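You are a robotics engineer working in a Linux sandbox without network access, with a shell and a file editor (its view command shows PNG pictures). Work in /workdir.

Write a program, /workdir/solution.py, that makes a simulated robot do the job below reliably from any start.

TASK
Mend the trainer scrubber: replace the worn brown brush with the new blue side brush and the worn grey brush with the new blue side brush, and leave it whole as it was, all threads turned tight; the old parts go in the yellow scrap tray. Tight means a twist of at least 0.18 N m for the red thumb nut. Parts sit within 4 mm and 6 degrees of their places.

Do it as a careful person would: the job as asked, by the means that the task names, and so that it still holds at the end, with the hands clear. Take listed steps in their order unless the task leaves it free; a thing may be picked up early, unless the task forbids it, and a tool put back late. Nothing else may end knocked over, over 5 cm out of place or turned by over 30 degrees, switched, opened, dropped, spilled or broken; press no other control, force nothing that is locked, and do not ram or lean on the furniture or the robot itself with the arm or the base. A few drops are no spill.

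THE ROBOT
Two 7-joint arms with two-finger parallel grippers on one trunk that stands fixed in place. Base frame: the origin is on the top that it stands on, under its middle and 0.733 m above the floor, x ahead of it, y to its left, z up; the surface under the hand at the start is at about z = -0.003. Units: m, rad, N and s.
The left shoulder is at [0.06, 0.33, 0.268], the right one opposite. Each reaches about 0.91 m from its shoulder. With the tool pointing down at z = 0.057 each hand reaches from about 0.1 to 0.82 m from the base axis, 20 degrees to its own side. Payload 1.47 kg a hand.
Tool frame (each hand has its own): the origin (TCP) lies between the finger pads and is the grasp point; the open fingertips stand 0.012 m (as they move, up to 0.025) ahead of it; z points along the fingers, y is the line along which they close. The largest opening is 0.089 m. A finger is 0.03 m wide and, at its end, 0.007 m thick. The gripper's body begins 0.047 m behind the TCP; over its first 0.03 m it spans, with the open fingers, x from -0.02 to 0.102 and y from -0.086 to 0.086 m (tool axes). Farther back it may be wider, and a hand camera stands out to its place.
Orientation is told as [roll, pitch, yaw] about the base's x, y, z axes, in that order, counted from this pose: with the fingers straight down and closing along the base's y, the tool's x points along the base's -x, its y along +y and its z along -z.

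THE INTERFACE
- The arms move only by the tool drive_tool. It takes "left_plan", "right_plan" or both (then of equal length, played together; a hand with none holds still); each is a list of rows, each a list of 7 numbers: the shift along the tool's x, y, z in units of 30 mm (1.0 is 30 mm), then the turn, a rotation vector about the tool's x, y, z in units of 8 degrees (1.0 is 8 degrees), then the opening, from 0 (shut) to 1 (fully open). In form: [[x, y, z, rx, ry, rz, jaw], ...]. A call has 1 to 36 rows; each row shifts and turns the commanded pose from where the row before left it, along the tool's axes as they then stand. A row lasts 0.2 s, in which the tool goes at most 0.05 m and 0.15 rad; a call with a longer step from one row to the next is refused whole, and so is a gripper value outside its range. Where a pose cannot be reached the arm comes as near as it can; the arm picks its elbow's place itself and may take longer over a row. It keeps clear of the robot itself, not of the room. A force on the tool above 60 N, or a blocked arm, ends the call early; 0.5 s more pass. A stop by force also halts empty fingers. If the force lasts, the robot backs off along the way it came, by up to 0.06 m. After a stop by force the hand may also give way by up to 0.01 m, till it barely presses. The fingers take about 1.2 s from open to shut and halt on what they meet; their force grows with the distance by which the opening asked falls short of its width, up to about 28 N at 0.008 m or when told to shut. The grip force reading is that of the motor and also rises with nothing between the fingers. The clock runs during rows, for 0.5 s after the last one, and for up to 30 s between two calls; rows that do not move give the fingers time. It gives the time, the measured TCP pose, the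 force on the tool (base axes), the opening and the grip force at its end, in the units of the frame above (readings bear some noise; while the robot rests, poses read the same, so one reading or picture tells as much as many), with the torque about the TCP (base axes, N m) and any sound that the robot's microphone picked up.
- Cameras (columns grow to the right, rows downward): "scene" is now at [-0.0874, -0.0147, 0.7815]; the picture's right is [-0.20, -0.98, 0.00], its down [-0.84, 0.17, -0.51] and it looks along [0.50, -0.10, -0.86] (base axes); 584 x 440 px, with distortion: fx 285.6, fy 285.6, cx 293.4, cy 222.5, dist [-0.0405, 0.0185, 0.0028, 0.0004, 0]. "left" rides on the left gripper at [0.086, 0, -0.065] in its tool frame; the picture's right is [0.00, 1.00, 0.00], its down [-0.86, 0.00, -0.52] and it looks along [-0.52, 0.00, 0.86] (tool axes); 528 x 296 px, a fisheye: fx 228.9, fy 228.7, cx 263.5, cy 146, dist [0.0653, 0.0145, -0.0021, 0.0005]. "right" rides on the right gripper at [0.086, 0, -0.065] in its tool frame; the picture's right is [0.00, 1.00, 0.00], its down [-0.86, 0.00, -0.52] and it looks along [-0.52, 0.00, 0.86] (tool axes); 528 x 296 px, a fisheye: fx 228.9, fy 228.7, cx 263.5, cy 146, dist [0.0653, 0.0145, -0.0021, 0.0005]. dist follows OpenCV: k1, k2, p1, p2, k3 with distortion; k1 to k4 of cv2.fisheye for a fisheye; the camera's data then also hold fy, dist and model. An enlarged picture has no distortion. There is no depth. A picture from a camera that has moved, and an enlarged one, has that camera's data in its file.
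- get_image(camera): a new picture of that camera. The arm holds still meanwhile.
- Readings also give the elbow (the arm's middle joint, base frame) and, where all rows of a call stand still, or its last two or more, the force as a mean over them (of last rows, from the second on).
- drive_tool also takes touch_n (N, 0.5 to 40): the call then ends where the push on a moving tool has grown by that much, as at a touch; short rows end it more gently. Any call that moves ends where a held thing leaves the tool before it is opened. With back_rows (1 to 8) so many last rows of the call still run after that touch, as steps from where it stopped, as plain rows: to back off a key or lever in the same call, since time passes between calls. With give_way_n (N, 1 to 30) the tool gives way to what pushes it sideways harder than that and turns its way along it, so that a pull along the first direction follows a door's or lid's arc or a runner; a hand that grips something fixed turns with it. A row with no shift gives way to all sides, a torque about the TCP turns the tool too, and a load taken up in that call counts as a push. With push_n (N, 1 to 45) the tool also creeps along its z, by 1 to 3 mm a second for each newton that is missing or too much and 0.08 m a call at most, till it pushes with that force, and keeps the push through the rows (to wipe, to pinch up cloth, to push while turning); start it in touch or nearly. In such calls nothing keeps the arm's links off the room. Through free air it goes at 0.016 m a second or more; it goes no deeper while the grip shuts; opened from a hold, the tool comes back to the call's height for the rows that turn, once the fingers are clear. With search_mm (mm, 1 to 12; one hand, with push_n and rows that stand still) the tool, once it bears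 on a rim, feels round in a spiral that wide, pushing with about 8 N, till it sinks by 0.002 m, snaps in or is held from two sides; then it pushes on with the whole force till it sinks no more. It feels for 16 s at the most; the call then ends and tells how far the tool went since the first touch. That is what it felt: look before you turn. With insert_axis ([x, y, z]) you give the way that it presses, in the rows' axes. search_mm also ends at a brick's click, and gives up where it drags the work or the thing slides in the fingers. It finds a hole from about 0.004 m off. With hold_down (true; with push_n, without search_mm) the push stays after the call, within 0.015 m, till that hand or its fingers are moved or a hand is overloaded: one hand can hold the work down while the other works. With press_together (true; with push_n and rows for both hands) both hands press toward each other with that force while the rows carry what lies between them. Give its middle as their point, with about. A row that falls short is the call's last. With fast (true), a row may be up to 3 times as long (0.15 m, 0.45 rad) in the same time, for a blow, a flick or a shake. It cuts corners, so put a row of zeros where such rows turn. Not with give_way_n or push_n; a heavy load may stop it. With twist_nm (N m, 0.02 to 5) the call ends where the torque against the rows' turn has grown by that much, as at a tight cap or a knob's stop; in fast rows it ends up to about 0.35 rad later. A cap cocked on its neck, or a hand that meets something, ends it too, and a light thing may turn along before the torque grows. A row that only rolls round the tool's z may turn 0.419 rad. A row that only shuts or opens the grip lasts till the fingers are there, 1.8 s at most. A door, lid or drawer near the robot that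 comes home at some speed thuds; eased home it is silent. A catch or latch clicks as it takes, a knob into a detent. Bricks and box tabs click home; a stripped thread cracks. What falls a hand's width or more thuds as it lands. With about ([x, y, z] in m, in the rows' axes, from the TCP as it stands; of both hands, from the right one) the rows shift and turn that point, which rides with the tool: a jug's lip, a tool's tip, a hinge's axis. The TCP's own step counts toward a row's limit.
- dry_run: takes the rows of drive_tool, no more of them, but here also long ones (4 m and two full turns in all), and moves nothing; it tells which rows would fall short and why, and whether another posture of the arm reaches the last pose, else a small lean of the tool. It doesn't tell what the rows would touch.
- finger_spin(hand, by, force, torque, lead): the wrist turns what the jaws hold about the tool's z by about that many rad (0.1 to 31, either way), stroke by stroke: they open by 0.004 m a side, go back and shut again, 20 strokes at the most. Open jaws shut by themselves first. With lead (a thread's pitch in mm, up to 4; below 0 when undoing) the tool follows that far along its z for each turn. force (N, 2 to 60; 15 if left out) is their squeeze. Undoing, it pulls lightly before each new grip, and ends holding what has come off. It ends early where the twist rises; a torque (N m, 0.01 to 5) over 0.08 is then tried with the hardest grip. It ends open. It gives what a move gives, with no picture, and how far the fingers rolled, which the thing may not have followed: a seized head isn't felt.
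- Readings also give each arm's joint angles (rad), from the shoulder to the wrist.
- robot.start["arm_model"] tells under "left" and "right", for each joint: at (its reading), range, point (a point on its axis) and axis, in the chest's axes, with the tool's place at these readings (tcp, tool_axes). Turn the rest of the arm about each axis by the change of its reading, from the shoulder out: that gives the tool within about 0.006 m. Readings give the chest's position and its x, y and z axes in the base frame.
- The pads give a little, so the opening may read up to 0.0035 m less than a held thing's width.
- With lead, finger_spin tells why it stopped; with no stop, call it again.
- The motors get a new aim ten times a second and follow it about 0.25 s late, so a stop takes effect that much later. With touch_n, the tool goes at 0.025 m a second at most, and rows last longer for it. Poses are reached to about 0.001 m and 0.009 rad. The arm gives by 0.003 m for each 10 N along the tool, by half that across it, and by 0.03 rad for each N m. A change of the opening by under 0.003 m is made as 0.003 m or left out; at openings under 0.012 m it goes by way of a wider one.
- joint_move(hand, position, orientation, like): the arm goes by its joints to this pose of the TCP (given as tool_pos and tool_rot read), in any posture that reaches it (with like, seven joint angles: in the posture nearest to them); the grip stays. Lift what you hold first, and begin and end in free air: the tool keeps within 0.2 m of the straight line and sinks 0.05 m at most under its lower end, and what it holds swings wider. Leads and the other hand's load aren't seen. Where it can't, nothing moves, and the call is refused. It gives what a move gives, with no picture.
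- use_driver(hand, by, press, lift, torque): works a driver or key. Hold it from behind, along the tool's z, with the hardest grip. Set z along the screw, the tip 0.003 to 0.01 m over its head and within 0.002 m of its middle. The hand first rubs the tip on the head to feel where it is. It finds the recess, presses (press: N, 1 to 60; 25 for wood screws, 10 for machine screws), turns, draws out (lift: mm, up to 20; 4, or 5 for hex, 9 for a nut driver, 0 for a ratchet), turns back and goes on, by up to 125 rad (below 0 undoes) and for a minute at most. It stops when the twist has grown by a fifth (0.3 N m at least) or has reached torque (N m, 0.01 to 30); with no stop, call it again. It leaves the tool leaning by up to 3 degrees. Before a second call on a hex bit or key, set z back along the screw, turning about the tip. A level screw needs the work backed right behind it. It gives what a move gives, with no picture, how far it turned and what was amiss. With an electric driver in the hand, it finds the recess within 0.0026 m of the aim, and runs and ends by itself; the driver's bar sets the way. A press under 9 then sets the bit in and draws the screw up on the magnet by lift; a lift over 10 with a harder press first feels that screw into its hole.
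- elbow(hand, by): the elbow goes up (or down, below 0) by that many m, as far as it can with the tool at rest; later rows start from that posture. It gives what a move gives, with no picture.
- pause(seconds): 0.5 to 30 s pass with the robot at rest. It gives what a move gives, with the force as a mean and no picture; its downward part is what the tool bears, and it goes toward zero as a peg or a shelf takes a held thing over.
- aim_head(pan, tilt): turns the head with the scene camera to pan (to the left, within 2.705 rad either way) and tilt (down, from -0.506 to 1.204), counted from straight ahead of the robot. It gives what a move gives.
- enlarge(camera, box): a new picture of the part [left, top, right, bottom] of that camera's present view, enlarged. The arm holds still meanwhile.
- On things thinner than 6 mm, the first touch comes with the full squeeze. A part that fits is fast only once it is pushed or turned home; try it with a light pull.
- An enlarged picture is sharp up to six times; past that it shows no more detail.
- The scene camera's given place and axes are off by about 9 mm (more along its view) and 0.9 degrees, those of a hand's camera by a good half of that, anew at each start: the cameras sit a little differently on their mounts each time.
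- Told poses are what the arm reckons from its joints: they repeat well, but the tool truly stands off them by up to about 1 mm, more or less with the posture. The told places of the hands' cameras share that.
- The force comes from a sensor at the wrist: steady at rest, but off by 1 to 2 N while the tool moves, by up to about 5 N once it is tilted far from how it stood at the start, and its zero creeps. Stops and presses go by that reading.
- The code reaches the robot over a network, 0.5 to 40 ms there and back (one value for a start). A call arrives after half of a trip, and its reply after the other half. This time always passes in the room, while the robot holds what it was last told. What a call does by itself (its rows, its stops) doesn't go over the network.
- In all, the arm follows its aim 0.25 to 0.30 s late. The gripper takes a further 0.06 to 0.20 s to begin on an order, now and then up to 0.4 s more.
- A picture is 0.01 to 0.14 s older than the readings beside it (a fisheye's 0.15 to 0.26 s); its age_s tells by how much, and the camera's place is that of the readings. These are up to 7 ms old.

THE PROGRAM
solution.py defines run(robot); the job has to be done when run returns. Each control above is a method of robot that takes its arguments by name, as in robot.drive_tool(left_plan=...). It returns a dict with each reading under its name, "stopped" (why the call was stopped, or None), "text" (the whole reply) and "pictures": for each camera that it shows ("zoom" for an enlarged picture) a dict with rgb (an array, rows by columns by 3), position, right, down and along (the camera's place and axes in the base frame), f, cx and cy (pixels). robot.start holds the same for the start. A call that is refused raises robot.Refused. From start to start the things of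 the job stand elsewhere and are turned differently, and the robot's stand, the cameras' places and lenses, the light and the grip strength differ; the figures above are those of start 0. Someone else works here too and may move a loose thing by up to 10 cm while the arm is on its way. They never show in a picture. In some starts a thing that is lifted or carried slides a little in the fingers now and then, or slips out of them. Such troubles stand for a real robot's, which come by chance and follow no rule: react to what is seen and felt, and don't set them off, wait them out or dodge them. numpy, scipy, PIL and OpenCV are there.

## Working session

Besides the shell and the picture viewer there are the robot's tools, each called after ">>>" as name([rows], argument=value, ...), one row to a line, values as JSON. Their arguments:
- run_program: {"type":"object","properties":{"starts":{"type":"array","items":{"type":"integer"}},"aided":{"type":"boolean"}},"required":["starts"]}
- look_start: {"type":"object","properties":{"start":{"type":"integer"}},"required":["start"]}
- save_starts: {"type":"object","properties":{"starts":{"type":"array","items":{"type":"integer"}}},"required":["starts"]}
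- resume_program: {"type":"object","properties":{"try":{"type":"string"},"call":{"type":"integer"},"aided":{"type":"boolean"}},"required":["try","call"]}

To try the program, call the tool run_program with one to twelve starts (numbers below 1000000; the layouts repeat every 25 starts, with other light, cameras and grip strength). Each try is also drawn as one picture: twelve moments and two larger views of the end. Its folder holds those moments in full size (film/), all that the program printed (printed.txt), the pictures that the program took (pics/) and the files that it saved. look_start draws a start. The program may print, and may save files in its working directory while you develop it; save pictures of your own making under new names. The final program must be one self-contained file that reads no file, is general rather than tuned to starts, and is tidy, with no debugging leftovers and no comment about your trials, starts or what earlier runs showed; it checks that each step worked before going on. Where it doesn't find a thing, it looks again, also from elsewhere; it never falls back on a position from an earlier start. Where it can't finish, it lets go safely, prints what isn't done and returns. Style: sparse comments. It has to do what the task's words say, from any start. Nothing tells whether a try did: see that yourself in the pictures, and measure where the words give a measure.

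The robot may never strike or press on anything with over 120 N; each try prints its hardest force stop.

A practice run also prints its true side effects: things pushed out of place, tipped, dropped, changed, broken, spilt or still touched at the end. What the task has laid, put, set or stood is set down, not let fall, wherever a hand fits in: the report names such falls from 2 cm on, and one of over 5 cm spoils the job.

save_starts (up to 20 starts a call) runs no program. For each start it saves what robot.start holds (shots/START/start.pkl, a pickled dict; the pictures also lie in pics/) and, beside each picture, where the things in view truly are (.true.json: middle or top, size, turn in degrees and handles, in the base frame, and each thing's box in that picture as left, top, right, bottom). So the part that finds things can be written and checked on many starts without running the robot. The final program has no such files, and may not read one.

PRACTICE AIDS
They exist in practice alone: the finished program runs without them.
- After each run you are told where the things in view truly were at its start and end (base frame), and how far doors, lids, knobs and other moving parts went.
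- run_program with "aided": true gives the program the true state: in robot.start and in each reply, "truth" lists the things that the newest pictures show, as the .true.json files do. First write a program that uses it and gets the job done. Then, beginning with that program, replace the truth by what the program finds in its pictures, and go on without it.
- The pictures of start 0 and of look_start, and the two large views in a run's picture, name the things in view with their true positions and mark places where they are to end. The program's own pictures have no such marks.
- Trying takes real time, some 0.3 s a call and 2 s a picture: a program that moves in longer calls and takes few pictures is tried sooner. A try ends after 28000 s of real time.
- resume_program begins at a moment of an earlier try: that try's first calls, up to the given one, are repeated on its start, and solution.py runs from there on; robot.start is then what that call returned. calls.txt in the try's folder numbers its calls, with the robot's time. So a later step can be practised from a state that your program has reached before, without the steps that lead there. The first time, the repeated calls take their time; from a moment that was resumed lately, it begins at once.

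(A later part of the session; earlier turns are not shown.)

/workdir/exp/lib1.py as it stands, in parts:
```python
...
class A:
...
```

View /workdir/pics/m.png

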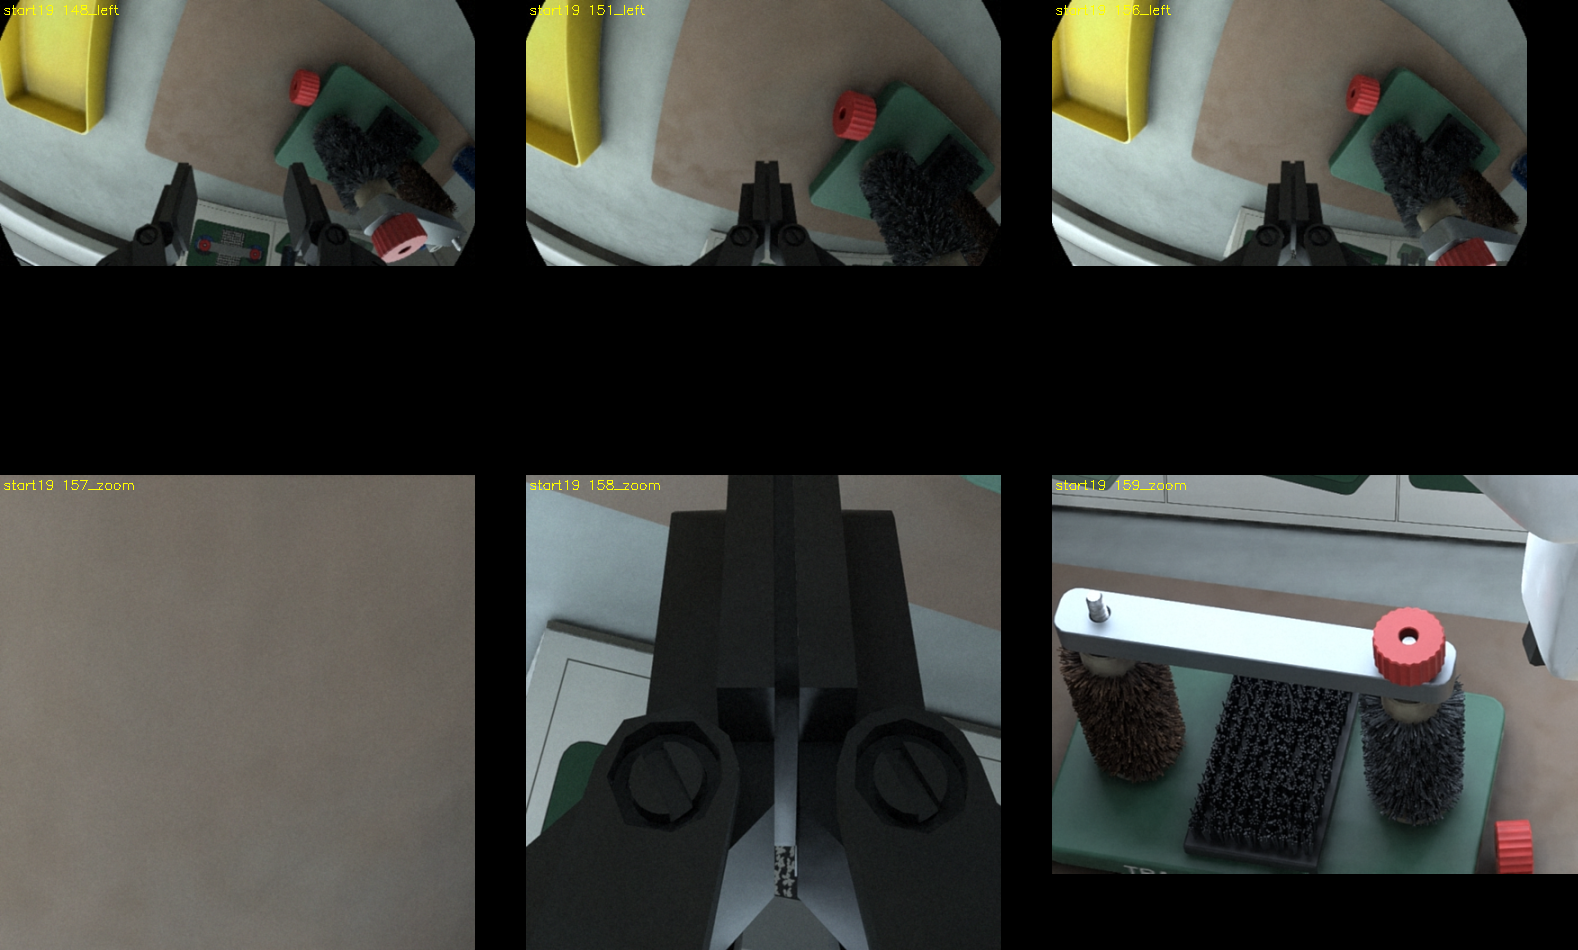

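```bash
cd /workdir; ls runs/008_start19/film; python3 -c "
import cv2
i=cv2.imread('runs/008_start19/film.png');print(i.shape)"; grep -n "" runs/008_start19/calls.txt | sed -n 86,98p
```

```text
00_195s.png
01_207s.png
02_220s.png
03_310s.png
04_327s.png
05_345s.png
06_364s.png
07_383s.png
08_404s.png
09_452s.png
10_455s.png
11_463s.png
(1000, 1280, 3)
86:86 374.6 s drive_tool
87:87 375.5 s drive_tool
88:88 378.2 s drive_tool
89:89 380.8 s drive_tool
90:90 382.4 s drive_tool
91:91 383.3 s drive_tool
92:92 384.4 s drive_tool
93:93 385.9 s drive_tool
94:94 387.6 s drive_tool
95:95 388.5 s drive_tool
96:96 389.6 s drive_tool
97:97 391.1 s drive_tool
98:98 394.5 s drive_tool
```

View /workdir/runs/008_start19/film.png

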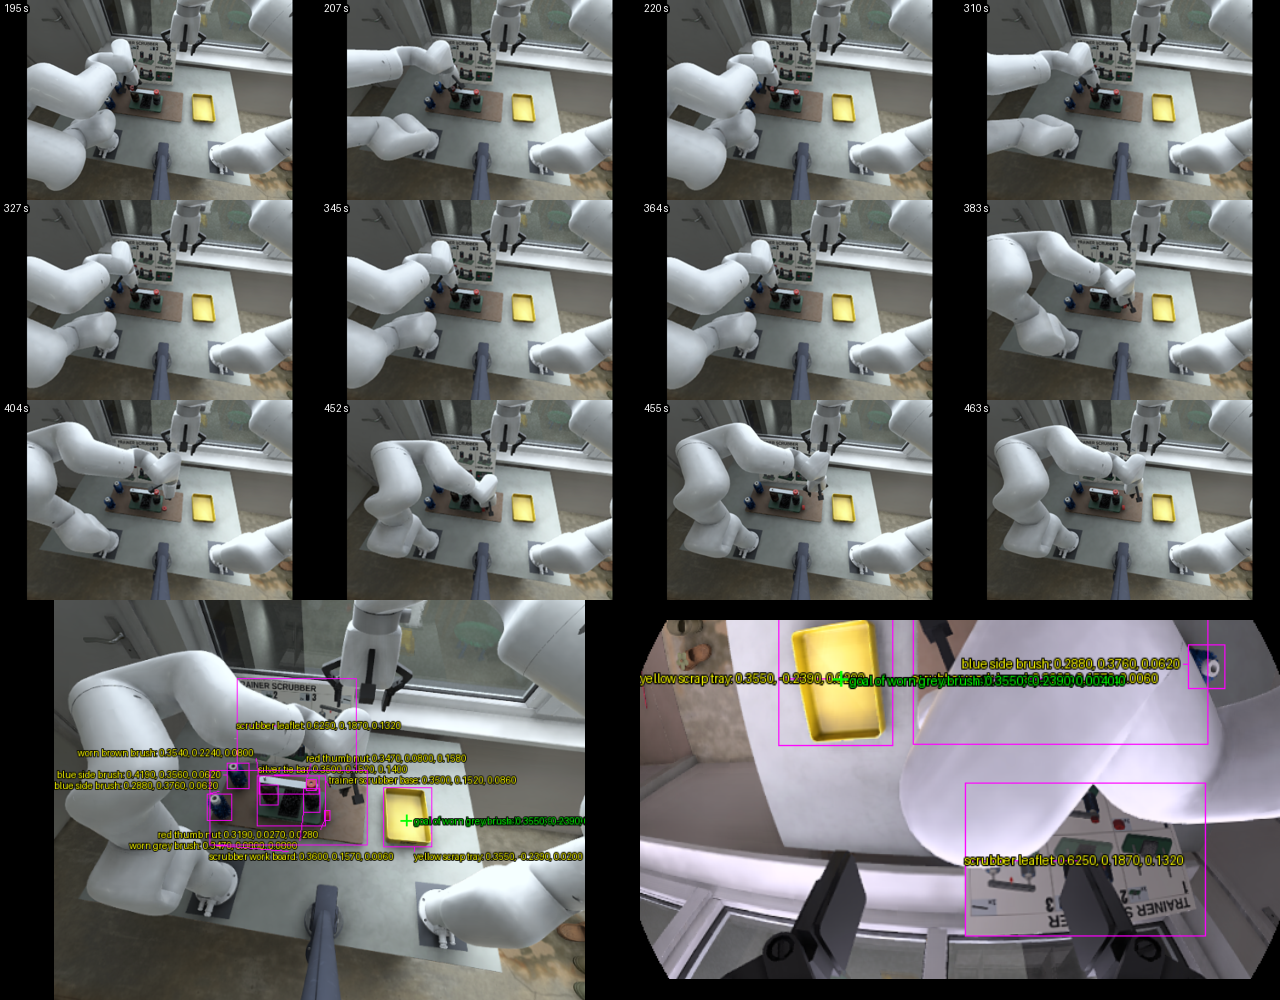

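```bash
mkdir -p /workdir/src && cd /workdir && cat > src/10_geom.py <<'E'
"""Mends the trainer scrubber: nuts and tie bar off, brushes changed, bar and nuts back on."""
import itertools

import cv2
import numpy as np
from scipy import ndimage
from scipy.optimize import least_squares, minimize
from scipy.spatial import cKDTree
from scipy.spatial.transform import Rotation

UP = np.array([0.0, 0.0, 1.0])
DOWN = np.diag([-1.0, 1.0, -1.0])
SPAN = 0.0888

# Sizes of the parts. Heights on the scrubber count from its underside.
NUT_R, NUT_H = 0.016, 0.017
PITCH, THREAD = 0.00125, 0.0075
BAR = np.array([0.184, 0.026, 0.015])
BRUSH_R, WORN_R, BRUSH_H = 0.028, 0.025, 0.101
PLATE = np.array([0.22, 0.13, 0.018])
ROD_X, SHOULDER_Z, STUD_Z = 0.072, 0.121, 0.149
SEAT_Z = SHOULDER_Z + BAR[2]
TRAY = np.array([0.14, 0.2, 0.04])
BOARD = np.array([0.52, 0.23, 0.012])


class Trouble(Exception):
    """A step did not work."""


# ---------------------------------------------------------------- geometry

def unit(v):
    v = np.asarray(v, float)
    return v / np.maximum(np.linalg.norm(v, axis=-1, keepdims=True), 1e-12)


def norm(v):
    return np.linalg.norm(v, axis=-1)


def wrap(a):
    return (a + np.pi) % (2 * np.pi) - np.pi


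def rot(vector):
    return Rotation.from_rotvec(vector).as_matrix()


def rotvec(matrix):
    return Rotation.from_matrix(matrix).as_rotvec()


def rot_z(angle):
    return rot(np.multiply.outer(angle, UP))


def swing(a, b):
    """The shortest rotation that takes direction a to direction b."""
    c = np.cross(a, b)
    if norm(c) < 1e-9:
        c = np.cross(a, [1.0, 0.1, 0.0]) * 1e-9
    return rot(unit(c) * np.arctan2(norm(c), np.dot(a, b)))


def angle_between(a, b):
    return np.arccos(np.clip(np.sum(unit(a) * unit(b), -1), -1, 1))


def pose(p=(0, 0, 0), R=np.eye(3)):
    p, R = np.asarray(p, float), np.asarray(R, float)
    T = np.zeros(np.broadcast_shapes(p.shape[:-1], R.shape[:-2]) + (4, 4))
    T[..., :3, :3], T[..., :3, 3], T[..., 3, 3] = R, p, 1
    return T


def inv(T):
    return np.linalg.inv(T)


def shifted(T, d):
    return pose(T[..., :3, 3] + d, T[..., :3, :3])


def apply(T, points):
    points = np.asarray(points, float)
    if points.ndim == 1:
        return T[..., :3, :3] @ points + T[..., :3, 3]
    return points @ np.swapaxes(T[..., :3, :3], -1, -2) + T[..., None, :3, 3]


def line(A, B, step, turn=0.13):
    """Poses after A up to B."""
    d, r = B[:3, 3] - A[:3, 3], rotvec(A[:3, :3].T @ B[:3, :3])
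    n = int(max(1, np.ceil(norm(d) / step), np.ceil(norm(r) / turn)))
    s = np.arange(1, n + 1)[:, None] / n
    return pose(A[:3, 3] + s * d, A[:3, :3] @ rot(s * r))


def ring(radius, z, n=32):
    a = np.arange(n) * 2 * np.pi / n
    return np.c_[radius * np.cos(a), radius * np.sin(a), np.full(n, z)]


def rounded_rect(size, corner, z, n=32):
    r = ring(corner, z, n) @ rot_z(np.pi / n)
    r[:, :2] += np.sign(r[:, :2]) * (np.asarray(size[:2]) / 2 - corner)
    return r


def box_distance(points, T, size):
    d = np.abs((points - T[:3, 3]) @ T[:3, :3]) - np.asarray(size) / 2
    return norm(np.maximum(d, 0)) + np.minimum(d.max(-1), 0)


def cylinder_distance(points, T, radius, height):
    q = (points - T[:3, 3]) @ T[:3, :3]
    d = np.stack([norm(q[..., :2]) - radius, np.abs(q[..., 2]) - height / 2], -1)
    return norm(np.maximum(d, 0)) + np.minimum(d.max(-1), 0)


E
cat > src/20_arm.py <<'E'
# ---------------------------------------------------------------- arms

def tip_ahead(width):
    """How far the fingertips stand ahead of the TCP; the fingers swing on parallel links."""
    return 0.055 * np.sqrt(1 - ((width / 2 - 0.009) / 0.055) ** 2) - 0.030


def hand_balls(width):
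    """Balls (x, y, z, radius) that cover the fingers, and balls that cover the rest of the hand."""
    h, t = width / 2, tip_ahead(width)
    fingers, body = [], [(0.086, 0, -0.070, 0.026), (0.06, 0, -0.105, 0.016), (0, 0, -0.072, 0.026),
                         (0, 0, -0.15, 0.046), (0, 0, -0.195, 0.048), (0, 0, -0.247, 0.06)]
    for s in (-1, 1):
        for x in (-0.0105, 0.0105):
            fingers += [(x, s * (h + 0.0035), t - 0.005, 0.005), (x * 0.7, s * (h + 0.007), t - 0.025, 0.008)]
        body += [(0, s * (h + 0.014), t - 0.048, 0.014), (0, s * (h + 0.026), t - 0.062, 0.017),
                 (0, s * (h / 2 + 0.031), t - 0.085, 0.02), (0, s * 0.028, -0.075, 0.026),
                 (0, s * 0.016, -0.11, 0.039)]
    return np.array(fingers), np.array(body)


class Kinematics:
    def __init__(self, model, chest):
        self.at, self.range = np.array(model["at"]), np.array(model["range"])
        self.point = apply(chest, model["point"])
        self.axis = unit(np.array(model["axis"]) @ chest[:3, :3].T)
        self.cross = [np.cross(np.eye(3), a) for a in self.axis]
        self.tool = chest @ pose(model["tcp"], rot(rotvec(np.array(model["tool_axes"]).T)))
        self.shoulder = self.point[0]

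    def forward(self, q):
        """Tool poses, joint points and joint axes for rows of joint angles."""
        d = (q - self.at)[:, :, None, None]
        R, t = np.tile(np.eye(3), (len(q), 1, 1)), np.zeros((len(q), 3))
        points, axes = [], []
        for i, K in enumerate(self.cross):
            points.append(R @ self.point[i] + t)
            axes.append(R @ self.axis[i])
            R = R @ (np.eye(3) + np.sin(d[:, i]) * K + (1 - np.cos(d[:, i])) * (K @ K))
            t = points[-1] - R @ self.point[i]
        return pose(t, R) @ self.tool, np.stack(points, 1), np.stack(axes, 1)

    def inverse(self, T):
        """Elbow-up joint angles, joint points, and by how much the arm could still stretch."""
        wrist = T[:, :3, 3] - 0.247 * T[:, :3, 2] - self.shoulder
        q = np.tile([0, -0.3, 0, 1.7, 0, 1.5, 0.0], (len(T), 1))
        q[:, 0] = np.arctan2(wrist[:, 1], wrist[:, 0]) * self.axis[0, 2]
        free, live = [0, 1, 3, 4, 5], np.flatnonzero(norm(wrist) < 0.73)
        solved = np.zeros(len(T), bool)
        for _ in range(30):
            if not len(live):
                break
            F, points, axes = self.forward(q[live])
            z, goal = F[:, :3, 2], T[live, :3, 2]
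            error = np.c_[T[live, :3, 3] - 0.2 * goal - (F[:, :3, 3] - 0.2 * z), 0.2 * (goal - z)]
            lever = (F[:, :3, 3] - 0.2 * z)[:, None] - points
            J = np.concatenate([np.cross(axes, lever), 0.2 * np.cross(axes, z[:, None])], 2)[:, free]
            dq = np.linalg.solve(J @ J.transpose(0, 2, 1) + 1e-4 * np.eye(5), J @ error[..., None])[..., 0]
            q[np.ix_(live, free)] += dq / np.maximum(1, np.abs(dq).max(1, keepdims=True) / 0.4)
            done = norm(error) < 5e-4
            solved[live[done]] = True
            live = live[~done]
        F, points, axes = self.forward(q)
        x, goal = F[:, :3, 0], T[:, :3, 0]
        q[:, 6] = np.arctan2(np.sum(np.cross(x, goal) * axes[:, 6], 1), np.sum(x * goal, 1))
        solved &= np.all((q > self.range[:, 0] + 0.04) & (q < self.range[:, 1] - 0.04), 1)
        longest = norm(self.point[3] - self.shoulder) + norm(self.point[4] - self.point[3])
        return q, points, np.where(solved, longest - norm(points[:, 4] - self.shoulder), -1.0)


def link_balls(points):
    """Balls along the upper arm and the forearm, from the joint points."""
    spec = [(1, 2, 0.5, 0.07), (2, 3, 0.5, 0.08), (3, 4, 0.25, 0.065), (3, 4, 0.5, 0.06),
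            (3, 4, 0.75, 0.06), (3, 4, 1.0, 0.07)]
    centres = np.stack([points[:, a] * (1 - s) + points[:, b] * s for a, b, s, _ in spec], 1)
    return centres, np.array([r for *_, r in spec])


class Link:
    """The robot's controls, with the newest readings kept."""

    def __init__(self, robot):
        self.robot, self.state = robot, dict(robot.start)

    def __call__(self, control, **arguments):
        try:
            reply = getattr(self.robot, control)(**arguments)
        except self.robot.Refused as refusal:
            raise Trouble(f"{control} was refused: {refusal}")
        if "clock" in reply:
            self.state = {k: v for k, v in self.state.items() if "mean force" not in k} | reply
        return reply


class Arm:
    def __init__(self, link, name):
        self.link, self.name = link, name
        state = link.state
        chest = pose(state["chest position"], np.array(state["chest axes"]).T)
        self.kin = Kinematics(state["arm_model"][name], chest)
        self.side = np.sign(self.kin.shoulder[1])
        self.aim, self.jaw = self.pose, min(self.width, SPAN)
        self.load = None

    def read(self, key):
        return self.link.state[f"{self.name}_{key}"]

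    @property
    def pose(self):
        return pose(self.read("tool_pos"), Rotation.from_euler("xyz", self.read("tool_rot")).as_matrix() @ DOWN)

    @property
    def width(self):
        return self.read("gripper_width")

    @property
    def joints(self):
        return np.array(self.read("joint angles"))

    @property
    def force(self):
        return np.array(self.link.state.get(f"{self.name}_mean force", self.read("contact_force")))

    @property
    def torque(self):
        return np.array(self.read("ft_torque"))

    def rows(self, poses):
        steps = inv(np.concatenate([self.aim[None], poses[:-1]])) @ poses
        rows = np.c_[steps[:, :3, 3] / 0.03, np.degrees(rotvec(steps[:, :3, :3])) / 8]
        return [row + [float(self.jaw / SPAN)] for row in rows.round(6).tolist()]

    def follow(self, poses, **options):
        """Drives through the poses; gives the reason if the arm was stopped."""
        poses = np.asarray(poses)
        for i in range(0, len(poses), 36):
            part = poses[i:i + 36]
            stopped = self.link("drive_tool", **{f"{self.name}_plan": self.rows(part)}, **options)["stopped"]
            yielded = stopped or "push_n" in options or "give_way_n" in options
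            self.aim = self.pose if yielded else part[-1].copy()
            if stopped:
                return stopped
            if norm(self.pose[:3, 3] - self.aim[:3, 3]) > 0.015 or "short" in self.link.state["text"]:
                self.aim = self.pose
                raise Trouble(f"the {self.name} arm fell short of its goal")
        return None

    def move(self, T, step=0.03, rest=0, **options):
        return self.follow(np.concatenate([line(self.aim, T, step), np.tile(T, (rest, 1, 1))]), **options)

    def shift(self, d, step=0.03, **options):
        return self.move(shifted(self.aim, d), step, **options)

    def roll(self, angle, advance=0.0, turn=0.4, **options):
        s = np.linspace(0, 1, int(np.ceil(abs(angle) / turn)) + 1)[1:]
        if len(s):
            return self.follow(self.aim @ pose(np.outer(s, UP) * advance, rot_z(s * angle)), **options)

    def rest(self, rows=3):
        self.follow([self.aim] * rows)
        return self.force

    def set_jaw(self, width):
        self.jaw = float(np.clip(width, 0, SPAN))
        return self.follow([self.aim])


E
cat > src/30_view.py <<'E'
# ---------------------------------------------------------------- pictures

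class View:
    """A picture with its camera; mount is the camera's correction in its own axes."""

    def __init__(self, picture, mount=np.eye(4)):
        self.rgb = np.ascontiguousarray(picture["rgb"], np.uint8)
        axes = np.column_stack([picture[k] for k in ("right", "down", "along")])
        self.told = pose(picture["position"], rot(rotvec(axes)))
        self.T = self.told @ mount
        self.f = np.array([picture["f"], picture.get("fy", picture["f"])])
        self.c = np.array([picture["cx"], picture["cy"]])
        self.model, self.k = picture.get("model"), picture.get("dist")
        self.size = np.array(self.rgb.shape[1::-1])

    @property
    def eye(self):
        return self.T[:3, 3]

    def distort(self, p):
        if self.model is None:
            return p
        k, r2 = self.k, np.sum(p * p, -1, keepdims=True)
        if self.model == "fisheye":
            return p * (1 + r2 * (k[0] + r2 * (k[1] + r2 * (k[2] + r2 * k[3]))))
        tangent = np.array([k[3], k[2]])
        return p * (1 + r2 * (k[0] + r2 * (k[1] + r2 * k[4])) + 2 * (p @ tangent)[..., None]) + r2 * tangent

    def project(self, points):
        q = (np.asarray(points) - self.eye) @ self.T[:3, :3]
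        if self.model == "fisheye":
            p = unit(q[..., :2]) * np.arctan2(norm(q[..., :2]), q[..., 2])[..., None]
        else:
            p = q[..., :2] / np.maximum(q[..., 2:], 1e-3)
        return self.distort(p) * self.f + self.c

    def ray(self, pixels):
        seen = (np.asarray(pixels, float) - self.c) / self.f
        p = seen.copy()
        for _ in range(12):
            p += 0.8 * (seen - self.distort(p))
        if self.model == "fisheye":
            a = norm(p)[..., None]
            q = np.concatenate([unit(p) * np.sin(a), np.cos(a)], -1)
        else:
            q = unit(np.concatenate([p, np.ones_like(p[..., :1])], -1))
        return q @ self.T[:3, :3].T

    def on_level(self, pixels, z):
        d = self.ray(pixels)
        return self.eye + d * ((z - self.eye[2]) / np.minimum(d[..., 2:], -1e-3))

    def shows(self, pixels, margin=2):
        return np.all((pixels >= margin) & (pixels <= self.size - 1 - margin), -1)

    def scale(self, point):
        """Pixels for each metre at that point."""
        d = unit(point - self.eye)
        across = unit(np.cross(d, self.T[:3, 2] + 1e-6))
        return norm(self.project(point + 1e-3 * across) - self.project(point)) * 1e3


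def sample(image, pixels):
    flat = np.asarray(pixels, np.float32).reshape(-1, 2)
    grid = np.resize(flat, (-(-len(flat) // 1024), 1024, 2))
    values = cv2.remap(image, grid, None, cv2.INTER_LINEAR, borderMode=cv2.BORDER_CONSTANT)
    return values.reshape((-1,) + image.shape[2:])[:len(flat)].reshape(np.shape(pixels)[:-1] + image.shape[2:])


E
cat > t_ik.py <<'E'
import pickle,time
exec(''.join(open(f'src/{f}').read() for f in ['10_geom.py','20_arm.py','30_view.py']))
np.set_printoptions(precision=3,suppress=True,linewidth=150)
class R: pass
r=R(); r.start=pickle.load(open('shots/19/start.pkl','rb'))
L=Link(r)
for n in ('left','right'):
    a=Arm(L,n)
    print(a.joints, a.kin.inverse(a.pose[None])[::2])
    rng=np.random.default_rng(0)
    q=np.c_[rng.uniform(-1.5,1.5,1000),rng.uniform(-1,1.2,1000),np.zeros(1000),rng.uniform(0.6,2.6,1000),rng.uniform(-1,1,1000),rng.uniform(0.3,2,1000),rng.uniform(-3,3,1000)]
    T=a.kin.forward(q)[0]; m=T[:,2,2]<-0.3
    t=time.time(); q2,_,s=a.kin.inverse(T[m]); print(time.time()-t,m.sum(),(s>0).mean(),(np.abs(q2-q[m]).max(1)<0.02).mean())
# trays
import os
for s in range(25):
    if not os.path.exists(f'shots/{s}/start.pkl'): continue
    d=pickle.load(open(f'shots/{s}/start.pkl','rb')); v=View(d['pictures']['scene'])
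    hsv=cv2.cvtColor(v.rgb,cv2.COLOR_RGB2HSV); m=((hsv[...,0]>20)&(hsv[...,0]<36)&(hsv[...,1]>120)&(hsv[...,2]>100)).astype(np.uint8)
    n,lab,st,ce=cv2.connectedComponentsWithStats(m)
    k=1+np.argmax(st[1:,4]); P=v.on_level(np.argwhere(lab==k)[:,::-1],0.03)[:,:2]
    rc=cv2.minAreaRect(P.astype(np.float32)); c=np.array(rc[0])
    print(s,c,np.array(rc[1]),'dL %.2f dR %.2f'%(norm(c-[.06,.33]),norm(c-[.06,-.33])),d['left_tool_pos'],d['right_tool_pos'])
E
python3 t_ik.py
```

```text
[ 0.923 -0.86  -0.508  2.203 -0.38   1.719 -2.625] (array([[ 0.019, -0.689,  0.   ,  2.227,  0.002,  1.601, -3.121]]), array([-1.]))
0.018865585327148438 718 0.9874651810584958 0.9651810584958217
[ 0.621 -0.049  0.113  1.52   0.005  1.669 -2.405] (array([[ 0.74 , -0.048,  0.   ,  1.52 ,  0.   ,  1.67 , -2.401]]), array([0.098]))
0.018288373947143555 718 0.9874651810584958 0.9651810584958217
0 [ 0.196 -0.006] [0.152 0.203] dL 0.36 dR 0.35 [0.3772, 0.1054, 0.3763] [0.3339, -0.2045, 0.3944]
1 [ 0.16  -0.015] [0.145 0.198] dL 0.36 dR 0.33 [0.3545, 0.1672, 0.4321] [0.3562, -0.1614, 0.4164]
2 [ 0.812 -0.036] [0.191 0.166] dL 0.84 dR 0.81 [0.3613, 0.1521, 0.4416] [0.3332, -0.2056, 0.4057]
3 [ 0.148 -0.071] [0.2   0.148] dL 0.41 dR 0.27 [0.37, 0.1283, 0.3368] [0.3295, -0.212, 0.4432]
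4 [0.899 0.158] [0.182 0.196] dL 0.86 dR 0.97 [0.3455, 0.1845, 0.3788] [0.5496, -0.3305, 0.3565]
5 [ 0.558 -0.396] [0.2   0.157] dL 0.88 dR 0.50 [0.3167, -0.0497, 0.3878] [0.4032, -0.4528, 0.4357]
6 [ 0.144 -0.043] [0.149 0.203] dL 0.38 dR 0.30 [0.3792, 0.0996, 0.3517] [0.3424, -0.1908, 0.4]
7 [0.769 0.044] [0.159 0.19 ] dL 0.76 dR 0.80 [0.3579, 0.159, 0.4397] [0.4338, -0.3295, 0.3575]
8 [ 0.652 -0.442] [0.217 0.172] dL 0.97 dR 0.60 [0.3867, -0.0635, 0.342] [0.3282, -0.425, 0.3587]
9 [ 0.163 -0.01 ] [0.192 0.148] dL 0.36 dR 0.34 [0.3589, 0.1568, 0.4034] [0.3722, -0.1226, 0.4396]
10 [0.814 0.09 ] [0.17  0.196] dL 0.79 dR 0.86 [0.3474, 0.181, 0.3948] [0.354, -0.1677, 0.4244]
11 [ 0.84  -0.057] [0.162 0.193] dL 0.87 dR 0.83 [0.3758, 0.111, 0.4433] [0.3464, -0.1837, 0.3997]
12 [ 0.32  -0.218] [0.137 0.202] dL 0.61 dR 0.28 [0.4197, 0.4947, 0.3894] [0.3914, 0.0003, 0.4057]
13 [0.922 0.109] [0.18  0.198] dL 0.89 dR 0.97 [0.3572, 0.1594, 0.393] [0.3801, -0.0942, 0.4236]
14 [0.182 0.011] [0.196 0.137] dL 0.34 dR 0.36 [0.3588, 0.1572, 0.3948] [0.3417, -0.1905, 0.426]
15 [0.799 0.101] [0.166 0.175] dL 0.77 dR 0.86 [0.3608, 0.1519, 0.3753] [0.3684, -0.1343, 0.3567]
16 [ 0.725 -1.097] [0.199 0.721] dL 1.57 dR 1.01 [0.3692, 0.1296, 0.4441] [0.3272, -0.3294, 0.3568]
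17 [ 0.595 -0.361] [0.194 0.168] dL 0.87 dR 0.54 [0.3877, -0.0554, 0.313] [0.3941, -0.4179, 0.374]
18 [0.819 0.006] [0.198 0.17 ] dL 0.83 dR 0.83 [0.3548, 0.1655, 0.37] [0.3573, -0.1608, 0.3526]
19 [ 0.367 -0.229] [0.212 0.146] dL 0.64 dR 0.32 [0.3308, 0.3244, 0.3695] [0.3906, -0.0283, 0.4274]
20 [0.77  0.063] [0.204 0.167] dL 0.76 dR 0.81 [0.3281, 0.2144, 0.413] [0.3815, -0.0908, 0.3726]
21 [ 0.873 -0.06 ] [0.202 0.168] dL 0.90 dR 0.86 [0.3734, 0.1176, 0.3799] [0.3574, -0.1601, 0.3769]
22 [ 0.29  -0.323] [0.057 0.181] dL 0.69 dR 0.23 [0.4068, 0.3975, 0.366] [0.3187, -0.0336, 0.417]
24 [ 0.796 -0.023] [0.162 0.191] dL 0.82 dR 0.80 [0.3665, 0.1377, 0.403] [0.5498, -0.3301, 0.3568]
```

```bash
cd /workdir && sed -i 's/ > 0.015 or "short" in self.link.state\["text"\]:/ > 0.015:/' src/20_arm.py && python3 - <<'E'
s=open('src/20_arm.py').read()
s=s.replace('''    def rest(self, rows=3):''','''    def home_in(self, T, within=0.0005, tries=3):
        """Takes out what the arm is off by, in free air."""
        for _ in range(tries):
            off = inv(self.pose) @ T
            if norm(off[:3, 3]) < within and norm(rotvec(off[:3, :3])) < 14 * within:
                break
            self.aim = self.pose
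            self.move(T)

    def rest(self, rows=3):''')
open('src/20_arm.py','w').write(s)
E
cat > src/50_world.py <<'E'
# ---------------------------------------------------------------- the work place

class Thing:
    """A part; T is the pose of its middle, but for the base, whose pose is that of its underside."""

    def __init__(self, kind, name, T, rod=None):
        self.kind, self.name, self.T, self.rod = kind, name, T, rod

    @property
    def at(self):
        return self.T[:3, 3]

    @property
    def radius(self):
        return {"nut": NUT_R, "new": BRUSH_R, "worn": WORN_R, "bar": BAR[1] / 2}[self.kind]

    @property
    def height(self):
        return {"nut": NUT_H, "new": BRUSH_H, "worn": BRUSH_H, "bar": BAR[2]}[self.kind]

    def distance(self, points):
        if self.kind == "base":
            rods = [cylinder_distance(points, self.T @ pose([x, 0, STUD_Z / 2]), 0.006, STUD_Z)
                    for x in (-ROD_X, ROD_X)]
            return np.min(rods + [box_distance(points, self.T, PLATE * [1, 1, 2]),
                                  box_distance(points, self.T, [0.07, 0.12, 0.09])], 0)
        if self.kind == "tray":
            return np.maximum(box_distance(points, self.T, TRAY),
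                              -box_distance(points, self.T @ pose(UP * 0.484), [0.134, 0.194, 1.0]))
        if self.kind in ("bar", "board"):
            return box_distance(points, self.T, BAR if self.kind == "bar" else BOARD)
        return cylinder_distance(points, self.T, self.radius, self.height)

    def balls(self):
        if self.kind == "bar":
            return np.array([(x, 0, 0, 0.014) for x in np.linspace(-0.08, 0.08, 9)])
        if self.kind == "nut":
            return np.array([(0, 0, 0, NUT_R)])
        return np.array([(0, 0, z, self.radius + 0.002) for z in (-0.028, 0, 0.025)])


class Planner:
    """Knows what stands where, and finds poses and ways that keep clear of it."""

    def __init__(self, link):
        self.link = link
        self.arms = [Arm(link, "left"), Arm(link, "right")]
        self.things, self.table, self.clutter = [], 0.0, None

    def other(self, arm):
        return self.arms[arm is self.arms[0]]

    def parking(self, arm):
        return pose(arm.kin.shoulder + [0.24, 0.02 * arm.side, 0.22], rot_z(np.pi) @ DOWN)

    def distance(self, points, ignore=()):
        held = [a.load[0] for a in self.arms if a.load]
        d = points[..., 2] - self.table
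        for thing in self.things:
            if thing not in ignore and thing not in held and thing.T is not None:
                d = np.minimum(d, thing.distance(points))
        if self.clutter is not None:
            d = np.minimum(d, self.clutter.query(points, distance_upper_bound=0.2)[0] - 0.015)
        for arm in self.arms:
            d = np.minimum(d, cylinder_distance(points, pose(arm.kin.shoulder * [1, 1, 0]), 0.075, 0.3))
        mast = np.multiply.outer(np.interp(points[..., 2], [0.25, 0.7], [0, -0.16]), [1, 0])
        return np.minimum(d, norm(points[..., :2] - mast) - 0.05)

    def distance_to_arms(self, arm, points, other_parked):
        other = self.other(arm)
        T = self.parking(other) if other_parked else other.pose
        joints = other.kin.inverse(T[None])[1] if other_parked else other.kin.forward(other.joints[None])[1]
        centres, radii = link_balls(joints)
        hand = np.vstack(hand_balls(0.03 if other_parked else other.width))
        centres = np.vstack([centres[0], apply(T, hand[:, :3]), other.kin.shoulder])
        return (norm(points[..., None, :] - centres) - np.r_[radii, hand[:, 3], 0.11]).min(-1) - 0.02

    def judge(self, arm, poses, width, load=None, ignore=(), other_parked=True):
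        """Joint angles, stretch to spare and clearance for each pose; below zero where out of reach."""
        q, joints, spare = arm.kin.inverse(poses)
        room, ok = np.full(len(poses), -1.0), spare > 0.004
        if ok.any():
            fingers, body = hand_balls(width)
            balls = [fingers - [0, 0, 0, 0.008], body]
            if load:
                carried = load[0].balls()
                balls.append(np.c_[apply(load[1], carried[:, :3]), carried[:, 3]])
            balls = np.vstack(balls)
            hand, (links, radii) = apply(poses[ok], balls[:, :3]), link_balls(joints[ok])
            points = np.concatenate([hand, links], 1)
            d = np.minimum(self.distance(points, ignore), self.distance_to_arms(arm, points, other_parked))
            own = cylinder_distance(hand, pose(arm.kin.shoulder), 0.09, 0.24) - balls[:, 3]
            room[ok] = np.minimum((d - np.r_[balls[:, 3], radii]).min(1), own.min(1))
        return q, spare, room

    def merit(self, arm, poses, width, load=None, ignore=()):
        """Above zero for poses that can be taken up, and 1 for those with ample room and reach."""
        q, spare, room = self.judge(arm, poses.reshape(-1, 4, 4), width, load, ignore)
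        terms = [(room - 0.006) / 0.03, (spare - 0.004) / 0.02, (2.95 - np.abs(q[:, 6])) / 0.4,
                 (np.abs(q[:, 5]) - 0.05) / 0.3]
        terms = np.minimum(terms, 1)
        return np.where(terms.min(0) > 0, 0.5 * (terms.min(0) + terms.mean(0)), -1).reshape(poses.shape[:-2])

    def sweep(self, arm, A, B, extra_turn, straight, step):
        """Poses from A to B, on a straight line or round the shoulder."""
        def split(T):
            d, z = T[:3, 3] - arm.kin.shoulder, T[:3, 2]
            heading, lean = np.arctan2(d[1], d[0]), swing(-UP, z)
            spin = rotvec(lean.T @ T[:3, :3] @ DOWN)[2]
            return np.r_[heading, norm(d[:2]), d[2], spin, rotvec(lean) @ rot_z(heading)]

        def poses_at(s):
            v = a + s[:, None] * (b - a)
            p = arm.kin.shoulder + np.c_[v[:, 1] * np.cos(v[:, 0]), v[:, 1] * np.sin(v[:, 0]), v[:, 2]]
            if straight:
                p = A[:3, 3] + s[:, None] * (B[:3, 3] - A[:3, 3])
            return pose(p, rot((rot_z(v[:, 0]) @ v[:, 4:, None])[..., 0]) @ rot_z(v[:, 3]) @ DOWN)

        a, b = split(A), split(B)
        turn = wrap(b[3] - a[3])
        b[3] = a[3] + turn - extra_turn * 2 * np.pi * (1 if turn >= 0 else -1)
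        fine = poses_at(np.linspace(0, 1, 21))
        steps = inv(fine[:-1]) @ fine[1:]
        n = int(np.ceil(20 * max(norm(steps[:, :3, 3]).max() / step, norm(rotvec(steps[:, :3, :3])).max() / 0.14)))
        return poses_at(np.linspace(0, 1, max(n, 1) + 1)[1:])

    def raised(self, arm, T, height):
        """The pose lifted to that height, and drawn toward the shoulder as far as reach demands."""
        if height <= T[2, 3]:
            return T
        rise = height - T[2, 3]
        inward = unit((arm.kin.shoulder - T[:3, 3]) * [1, 1, 0])
        options = shifted(T, UP * rise + np.outer([0, 0.25, 0.5, 0.8, 1.2], inward * rise))
        return options[np.argmax(arm.kin.inverse(options)[2] > 0.008)]

    def route(self, arm, goal):
        start, step = arm.aim, 0.025 if arm.load else 0.04

        def judge(poses):
            return self.judge(arm, poses, arm.width, arm.load, other_parked=False)

        ends = judge(np.array([start, goal]))[2]
        ends = np.clip(ends, -0.03, 0.03) - 0.004
        low, best = min(start[2, 3], goal[2, 3]), (-0.02, None)
        for height in low + np.array([0, 0.03, 0.06, 0.1, 0.14, 0.18, 0.23, 0.3, 0.38]):
            A, B = self.raised(arm, start, height), self.raised(arm, goal, height)
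            up = line(start, A, step) if A is not start else np.empty((0, 4, 4))
            down = line(B, goal, step) if B is not goal else np.empty((0, 4, 4))
            for extra_turn, straight in itertools.product((0, 1), (True, False)):
                across = self.sweep(arm, A, B, extra_turn, straight, step)
                poses = np.concatenate([up, across, down])
                q, _, room = judge(poses)
                if np.abs(np.diff(np.r_[arm.joints[6], q[:, 6]])).max() > 2.5:
                    continue
                need = np.minimum(ends[0] + 0.4 * norm(across[:, :3, 3] - start[:3, 3]),
                                  ends[1] + 0.4 * norm(across[:, :3, 3] - goal[:3, 3]))
                need = np.r_[[ends[0]] * len(up), np.minimum(need, 0.026), [ends[1]] * len(down)]
                margin = (room - need).min()
                if margin >= 0:
                    return poses
                best = max(best, (margin, poses), key=lambda option: option[0])
        if best[1] is None:
            raise Trouble(f"no clear way for the {arm.name} arm")
        return best[1]

    def travel(self, arm, goal, within=0.0015):
        other = self.other(arm)
        if norm(goal[:3, 3] - self.parking(arm)[:3, 3]) > 0.01:
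            self.park(other)
        stopped = arm.follow(self.route(arm, goal))
        if stopped:
            raise Trouble(f"the {arm.name} arm was stopped on its way: {stopped}")
        sag = arm.kin.inverse(goal[None])[1][0, 3, 2] - arm.read("elbow")[2]
        if sag > 0.03:
            self.link("elbow", hand=arm.name, by=float(sag))
        arm.home_in(goal, within)

    def park(self, arm):
        if norm(arm.pose[:3, 3] - self.parking(arm)[:3, 3]) > 0.02:
            self.travel(arm, self.parking(arm), 0.005)


E
python3 - <<'E'
s=open('/workdir/src/20_arm.py').read()
s=s.replace("solved &= np.all((q > self.range[:, 0] + 0.04) & (q < self.range[:, 1] - 0.04), 1)","solved &= np.all(((q > self.range[:, 0] + 0.04) & (q < self.range[:, 1] - 0.04))[:, :6], 1)")
open('/workdir/src/20_arm.py','w').write(s)
E
cat > exp/dbg.py <<'E'
import time, pickle
np.set_printoptions(precision=4,suppress=True,linewidth=170)
_f=open('log.txt','w')
_t0=time.time()
def log(*a): print(*a,file=_f,flush=True)
def show(s,tag=''):
    st=s.link.state;h=s.name
    extra=[l for l in st['text'].split('\n') if not l.startswith(('left_','right_','chest','head','clock','stopped')) and 'joints allow' not in l]
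    log(tag,h[0],'t',st['clock'],'rt %.0f'%(time.time()-_t0),'p',st[h+'_tool_pos'],'r',st[h+'_tool_rot'],'F',s.force,'T',st[h+'_ft_torque'],'w',s.width,'g',st[h+'_grip_force'],'j',st[h+'_joint angles'][2],st[h+'_joint angles'][6],(st['stopped'] or '')[:90],extra or '')
def things(r,name): return [t for t in r['truth'] if t['name']==name]
def tr(r,*names):
    for t in r['truth']:
        if any(n in t['name'] for n in names): log('   truth',t['name'],t.get('centre'),t['yaw'],t.get('tilt'))
def true_world(P,truth):
    P.things=[]
    for t in truth:
        k={'trainer scrubber base':'base','silver tie bar':'bar','blue side brush':'new','red thumb nut':'nut','worn brown brush':'worn','worn grey brush':'worn','yellow scrap tray':'tray','scrubber work board':'board'}.get(t['name'])
        if k:
            T=pose(t['centre'],rot_z(np.radians(t['yaw'])))
            if k=='base': T[2,3]-=STUD_Z/2; P.table=T[2,3]-0.012
            P.things.append(Thing(k,t['name'],T))
        if t['name']=='scrubber leaflet' and t['tilt']==0:
            T=pose(t['centre'],rot_z(np.radians(t['yaw'])))
            P.clutter=cKDTree(apply(T,[(x,s*0.09,s*0.13) for x in np.linspace(-.21,.21,30) for s in np.linspace(-1,1,20)]))
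E
cat > exp/e4.py <<'E'
def run(robot):
    L=Link(robot); P=Planner(L); true_world(P,robot.start['truth'])
    data={'stereo':[], 'cal':{}, 'truth':list(robot.start['truth'])}
    def both(goals):
        n=max(len(line(a.aim,g,0.04)) for a,g in zip(P.arms,goals))
        plans={}
        for a,g in zip(P.arms,goals):
            w=line(a.aim,g,0.04); w=np.concatenate([w,np.tile(g,(n-len(w),1,1))])
            plans[a.name+'_plan']=a.rows(w); a.aim=g
        L('drive_tool',**plans)
    both([pose([*a.aim[:2,3],0.47],rot_z(0.2*a.side)@DOWN) for a in P.arms])
    for d in ([0.38,0.17],[0.33,0.245],[0.29,0.17]):
        both([pose([d[0],d[1]*a.side,0.53],rot_z(0.2*a.side)@DOWN) for a in P.arms])
        for a in P.arms: show(a,'stereo')
        data['stereo'].append({a.name:(L('get_image',camera=a.name)['pictures'][a.name],a.pose) for a in P.arms})
    for a in P.arms: P.park(a); show(a,'park')
    L('aim_head',pan=0,tilt=1.0); log(L.state['text'][-100:])
    r=L('get_image',camera='scene'); data['scene']=r['pictures']['scene']; data['truth']+=r['truth']; true_world(P,r['truth'])
    nuts=[t for t in P.things if t.kind=='nut']
    for a in P.arms:
        data['cal'][a.name]=[]
        nuts.sort(key=lambda t:abs(norm((t.at-a.kin.shoulder)[:2])-0.42))
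        c=nuts[0].at
        d=c-a.kin.shoulder; az=np.arctan2(d[1],d[0])
        for k,(dy,dist,tl,td) in enumerate([(0,0.15,0.0,0),(-2.0,0.07,0.35,0),(-0.7,0.13,0.35,1.8),(0.7,0.06,0.1,3.14),(2.0,0.09,0.35,-1.8)]):
            R=rot(rot_z(az+td)@[0,-tl,0])@rot_z(az+np.pi+dy)@DOWN
            T=pose(c-dist*R[:,2],R)
            if P.merit(a,T[None],SPAN)[0]<0: log('skip',k,P.judge(a,T[None],SPAN)); continue
            P.travel(a,T); show(a,'cal')
            w=L('get_image',camera=a.name)['pictures'][a.name] if k==0 else w
            cam=T@inv(T0)@View(w).T if k else View(w).T
            if k==0: T0=T; data['cal'][a.name].append(('wide',w,a.pose))
            v=View(w); v.T=cam
            for n in nuts[:2 if k==0 else 1]:
                px=v.project(n.at); h=v.scale(n.at)*0.036
                if not v.shows(px,h*0.8): continue
                box=np.clip(np.r_[px-h,px+h],0,np.r_[v.size,v.size]).round().astype(int).tolist()
                z=L('enlarge',camera=a.name,box=box)['pictures']['zoom']
                data['cal'][a.name].append((n.at,z,a.pose))
    pickle.dump(data,open('data.pkl','wb'))
    show(a,'end')
E
cat src/{10,20,30,50}*.py exp/dbg.py exp/e4.py > solution.py
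```

```text
(no output)
```

>>> run_program(starts=[0,4,5,12], aided=true)

```text
start 0: the program ran to its end; ended at 51 s after 39 calls; force stops 0; side effects: none; picture: runs/009_start0/film.png
truly, at the start (base frame, m): trainer scrubber base middle [0.568, -0.037, 0.083], turned 175.0 degrees; silver tie bar middle [0.568, -0.037, 0.137], turned 175.0 degrees; blue side brush middle [0.799, -0.009, 0.059], turned -159.0 degrees; blue side brush middle [0.732, -0.089, 0.059], turned 157.0 degrees; red thumb nut middle [0.639, -0.044, 0.154], turned -49.0 degrees; red thumb nut middle [0.496, -0.03, 0.154], turned 137.0 degrees; worn brown brush middle [0.639, -0.044, 0.077], turned 175.0 degrees; worn grey brush middle [0.496, -0.03, 0.077], turned 175.0 degrees; scrap tray top [0.188, -0.005, 0.001], turned -157.0 degrees; scrubber leaflet middle [0.539, -0.317, 0.129], turned 170.0 degrees; yellow scrap tray middle [0.188, -0.005, 0.017], turned -157.0 degrees; scrubber work board middle [0.577, -0.048, 0.003], turned 175.0 degrees
truly, at the end (base frame, m): trainer scrubber base middle [0.568, -0.037, 0.083], turned 175.0 degrees; silver tie bar middle [0.568, -0.037, 0.137], turned 175.0 degrees; blue side brush middle [0.799, -0.009, 0.059], turned -159.0 degrees; blue side brush middle [0.732, -0.089, 0.059], turned 157.0 degrees; red thumb nut middle [0.639, -0.044, 0.154], turned -49.0 degrees; red thumb nut middle [0.496, -0.03, 0.154], turned 137.0 degrees; worn brown brush middle [0.639, -0.044, 0.077], turned 175.0 degrees; worn grey brush middle [0.496, -0.03, 0.077], turned 175.0 degrees; scrap tray top [0.188, -0.005, 0.001], turned -157.0 degrees; scrubber work board middle [0.577, -0.048, 0.003], turned 175.0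 degrees; scrubber leaflet middle [0.539, -0.317, 0.129], turned 170.0 degrees; yellow scrap tray middle [0.188, -0.005, 0.017], turned -157.0 degrees

start 4: the program crashed; ended at 34 s after 26 calls; force stops 0; side effects: none; picture: runs/009_start4/film.png
truly, at the start (base frame, m): trainer scrubber base middle [0.499, 0.07, 0.085], turned 7.0 degrees; silver tie bar middle [0.499, 0.07, 0.139], turned 7.0 degrees; blue side brush middle [0.287, -0.056, 0.061], turned 89.0 degrees; blue side brush middle [0.346, -0.123, 0.025], turned 179.0 degrees; red thumb nut middle [0.428, 0.062, 0.156], turned -8.0 degrees; red thumb nut middle [0.571, 0.078, 0.155], turned -166.0 degrees; worn brown brush middle [0.428, 0.062, 0.079], turned 7.0 degrees; worn grey brush middle [0.571, 0.078, 0.079], turned 7.0 degrees; scrap tray top [0.877, 0.156, 0.002], turned 4.0 degrees; scrubber leaflet middle [0.392, 0.33, 0.131], turned 13.0 degrees; scrubber work board middle [0.488, 0.079, 0.004], turned 7.0 degrees
truly, at the end (base frame, m): trainer scrubber base middle [0.499, 0.07, 0.085], turned 7.0 degrees; silver tie bar middle [0.499, 0.07, 0.139], turned 7.0 degrees; blue side brush middle [0.287, -0.056, 0.061], turned 89.0 degrees; blue side brush middle [0.346, -0.123, 0.025], turned 179.0 degrees; red thumb nut middle [0.428, 0.062, 0.156], turned -8.0 degrees; red thumb nut middle [0.571, 0.078, 0.155], turned -166.0 degrees; worn brown brush middle [0.428, 0.062, 0.079], turned 7.0 degrees; worn grey brush middle [0.571, 0.078, 0.079], turned 7.0 degrees; scrap tray top [0.877, 0.156, 0.002], turned 4.0 degrees; scrubber leaflet middle [0.392, 0.33, 0.131], turned 13.0 degrees
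Traceback (most recent call last):
  File "solution.py", line 601, in run
    P.travel(a,T); show(a,'cal')
    ~~~~~~~~^^^^^
  File "solution.py", line 535, in travel
    self.park(other)
    ~~~~~~~~~^^^^^^^
  File "solution.py", line 546, in park
    self.travel(arm, self.parking(arm), 0.005)
    ~~~~~~~~~~~^^^^^^^^^^^^^^^^^^^^^^^^^^^^^^^
  File "solution.py", line 538, in travel
    raise Trouble(f"the {arm.name} arm was stopped on its way: {stopped}")
<run_path>.Trouble: the left arm was stopped on its way: stopped in row 11 (left hand): the arm was blocked (forearm on something outside); the commanded pose is now the measured one

start 5: the program crashed; ended at 11 s after 11 calls; force stops 0; side effects: none; picture: runs/009_start5/film.png
truly, at the start (base frame, m): trainer scrubber base middle [0.281, -0.183, 0.084], turned -40.0 degrees; silver tie bar middle [0.281, -0.183, 0.138], turned -40.0 degrees; blue side brush middle [-0.019, -0.18, 0.024], turned -34.0 degrees; blue side brush middle [0.411, -0.259, 0.06], turned 160.0 degrees; red thumb nut middle [0.226, -0.137, 0.156], turned -84.0 degrees; red thumb nut middle [0.337, -0.229, 0.154], turned -40.0 degrees; worn brown brush middle [0.226, -0.137, 0.078], turned -40.0 degrees; worn grey brush middle [0.337, -0.229, 0.078], turned -40.0 degrees; scrap tray top [0.559, -0.402, 0.001], turned -34.0 degrees; scrubber leaflet middle [0.533, -0.031, 0.13], turned -39.0 degrees; scrubber work board middle [0.28, -0.169, 0.003], turned -40.0 degrees
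truly, at the end (base frame, m): trainer scrubber base middle [0.281, -0.183, 0.084], turned -40.0 degrees; silver tie bar middle [0.281, -0.183, 0.138], turned -40.0 degrees; blue side brush middle [-0.019, -0.18, 0.024], turned -34.0 degrees; blue side brush middle [0.411, -0.259, 0.06], turned 160.0 degrees; red thumb nut middle [0.226, -0.137, 0.156], turned -84.0 degrees; red thumb nut middle [0.337, -0.229, 0.154], turned -40.0 degrees; worn brown brush middle [0.226, -0.137, 0.078], turned -40.0 degrees; worn grey brush middle [0.337, -0.229, 0.078], turned -40.0 degrees; scrap tray top [0.559, -0.402, 0.001], turned -34.0 degrees
Traceback (most recent call last):
  File "solution.py", line 588, in run
    for a in P.arms: P.park(a); show(a,'park')
                     ~~~~~~^^^
  File "solution.py", line 546, in park
    self.travel(arm, self.parking(arm), 0.005)
    ~~~~~~~~~~~^^^^^^^^^^^^^^^^^^^^^^^^^^^^^^^
  File "solution.py", line 536, in travel
    stopped = arm.follow(self.route(arm, goal))
                         ~~~~~~~~~~^^^^^^^^^^^
  File "solution.py", line 529, in route
    raise Trouble(f"no clear way for the {arm.name} arm")
<run_path>.Trouble: no clear way for the right arm

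start 12: the program crashed; ended at 6 s after 10 calls; force stops 0; side effects: none; picture: runs/009_start12/film.png
truly, at the start (base frame, m): trainer scrubber base middle [0.282, 0.156, 0.077], turned -89.0 degrees; silver tie bar middle [0.282, 0.156, 0.131], turned -89.0 degrees; blue side brush middle [0.234, 0.35, 0.053], turned -89.0 degrees; blue side brush middle [0.369, 0.37, 0.053], turned -14.0 degrees; red thumb nut middle [0.281, 0.228, 0.147], turned -89.0 degrees; red thumb nut middle [0.283, 0.084, 0.147], turned -89.0 degrees; worn brown brush middle [0.281, 0.228, 0.071], turned -89.0 degrees; worn grey brush middle [0.283, 0.084, 0.071], turned -89.0 degrees; scrap tray top [0.328, -0.239, -0.005], turned -104.0 degrees; scrubber leaflet middle [0.562, 0.065, 0.123], turned -86.0 degrees
truly, at the end (base frame, m): trainer scrubber base middle [0.282, 0.156, 0.077], turned -89.0 degrees; silver tie bar middle [0.282, 0.156, 0.131], turned -89.0 degrees; blue side brush middle [0.234, 0.35, 0.053], turned -89.0 degrees; blue side brush middle [0.369, 0.37, 0.053], turned -14.0 degrees; red thumb nut middle [0.281, 0.228, 0.147], turned -89.0 degrees; red thumb nut middle [0.283, 0.084, 0.147], turned -89.0 degrees; worn brown brush middle [0.281, 0.228, 0.071], turned -89.0 degrees; worn grey brush middle [0.283, 0.084, 0.071], turned -89.0 degrees; scrap tray top [0.328, -0.239, -0.005], turned -104.0 degrees
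Traceback (most recent call last):
  File "solution.py", line 588, in run
    for a in P.arms: P.park(a); show(a,'park')
                     ~~~~~~^^^
  File "solution.py", line 546, in park
    self.travel(arm, self.parking(arm), 0.005)
    ~~~~~~~~~~~^^^^^^^^^^^^^^^^^^^^^^^^^^^^^^^
  File "solution.py", line 536, in travel
    stopped = arm.follow(self.route(arm, goal))
                         ~~~~~~~~~~^^^^^^^^^^^
  File "solution.py", line 529, in route
    raise Trouble(f"no clear way for the {arm.name} arm")
<run_path>.Trouble: no clear way for the left arm
```

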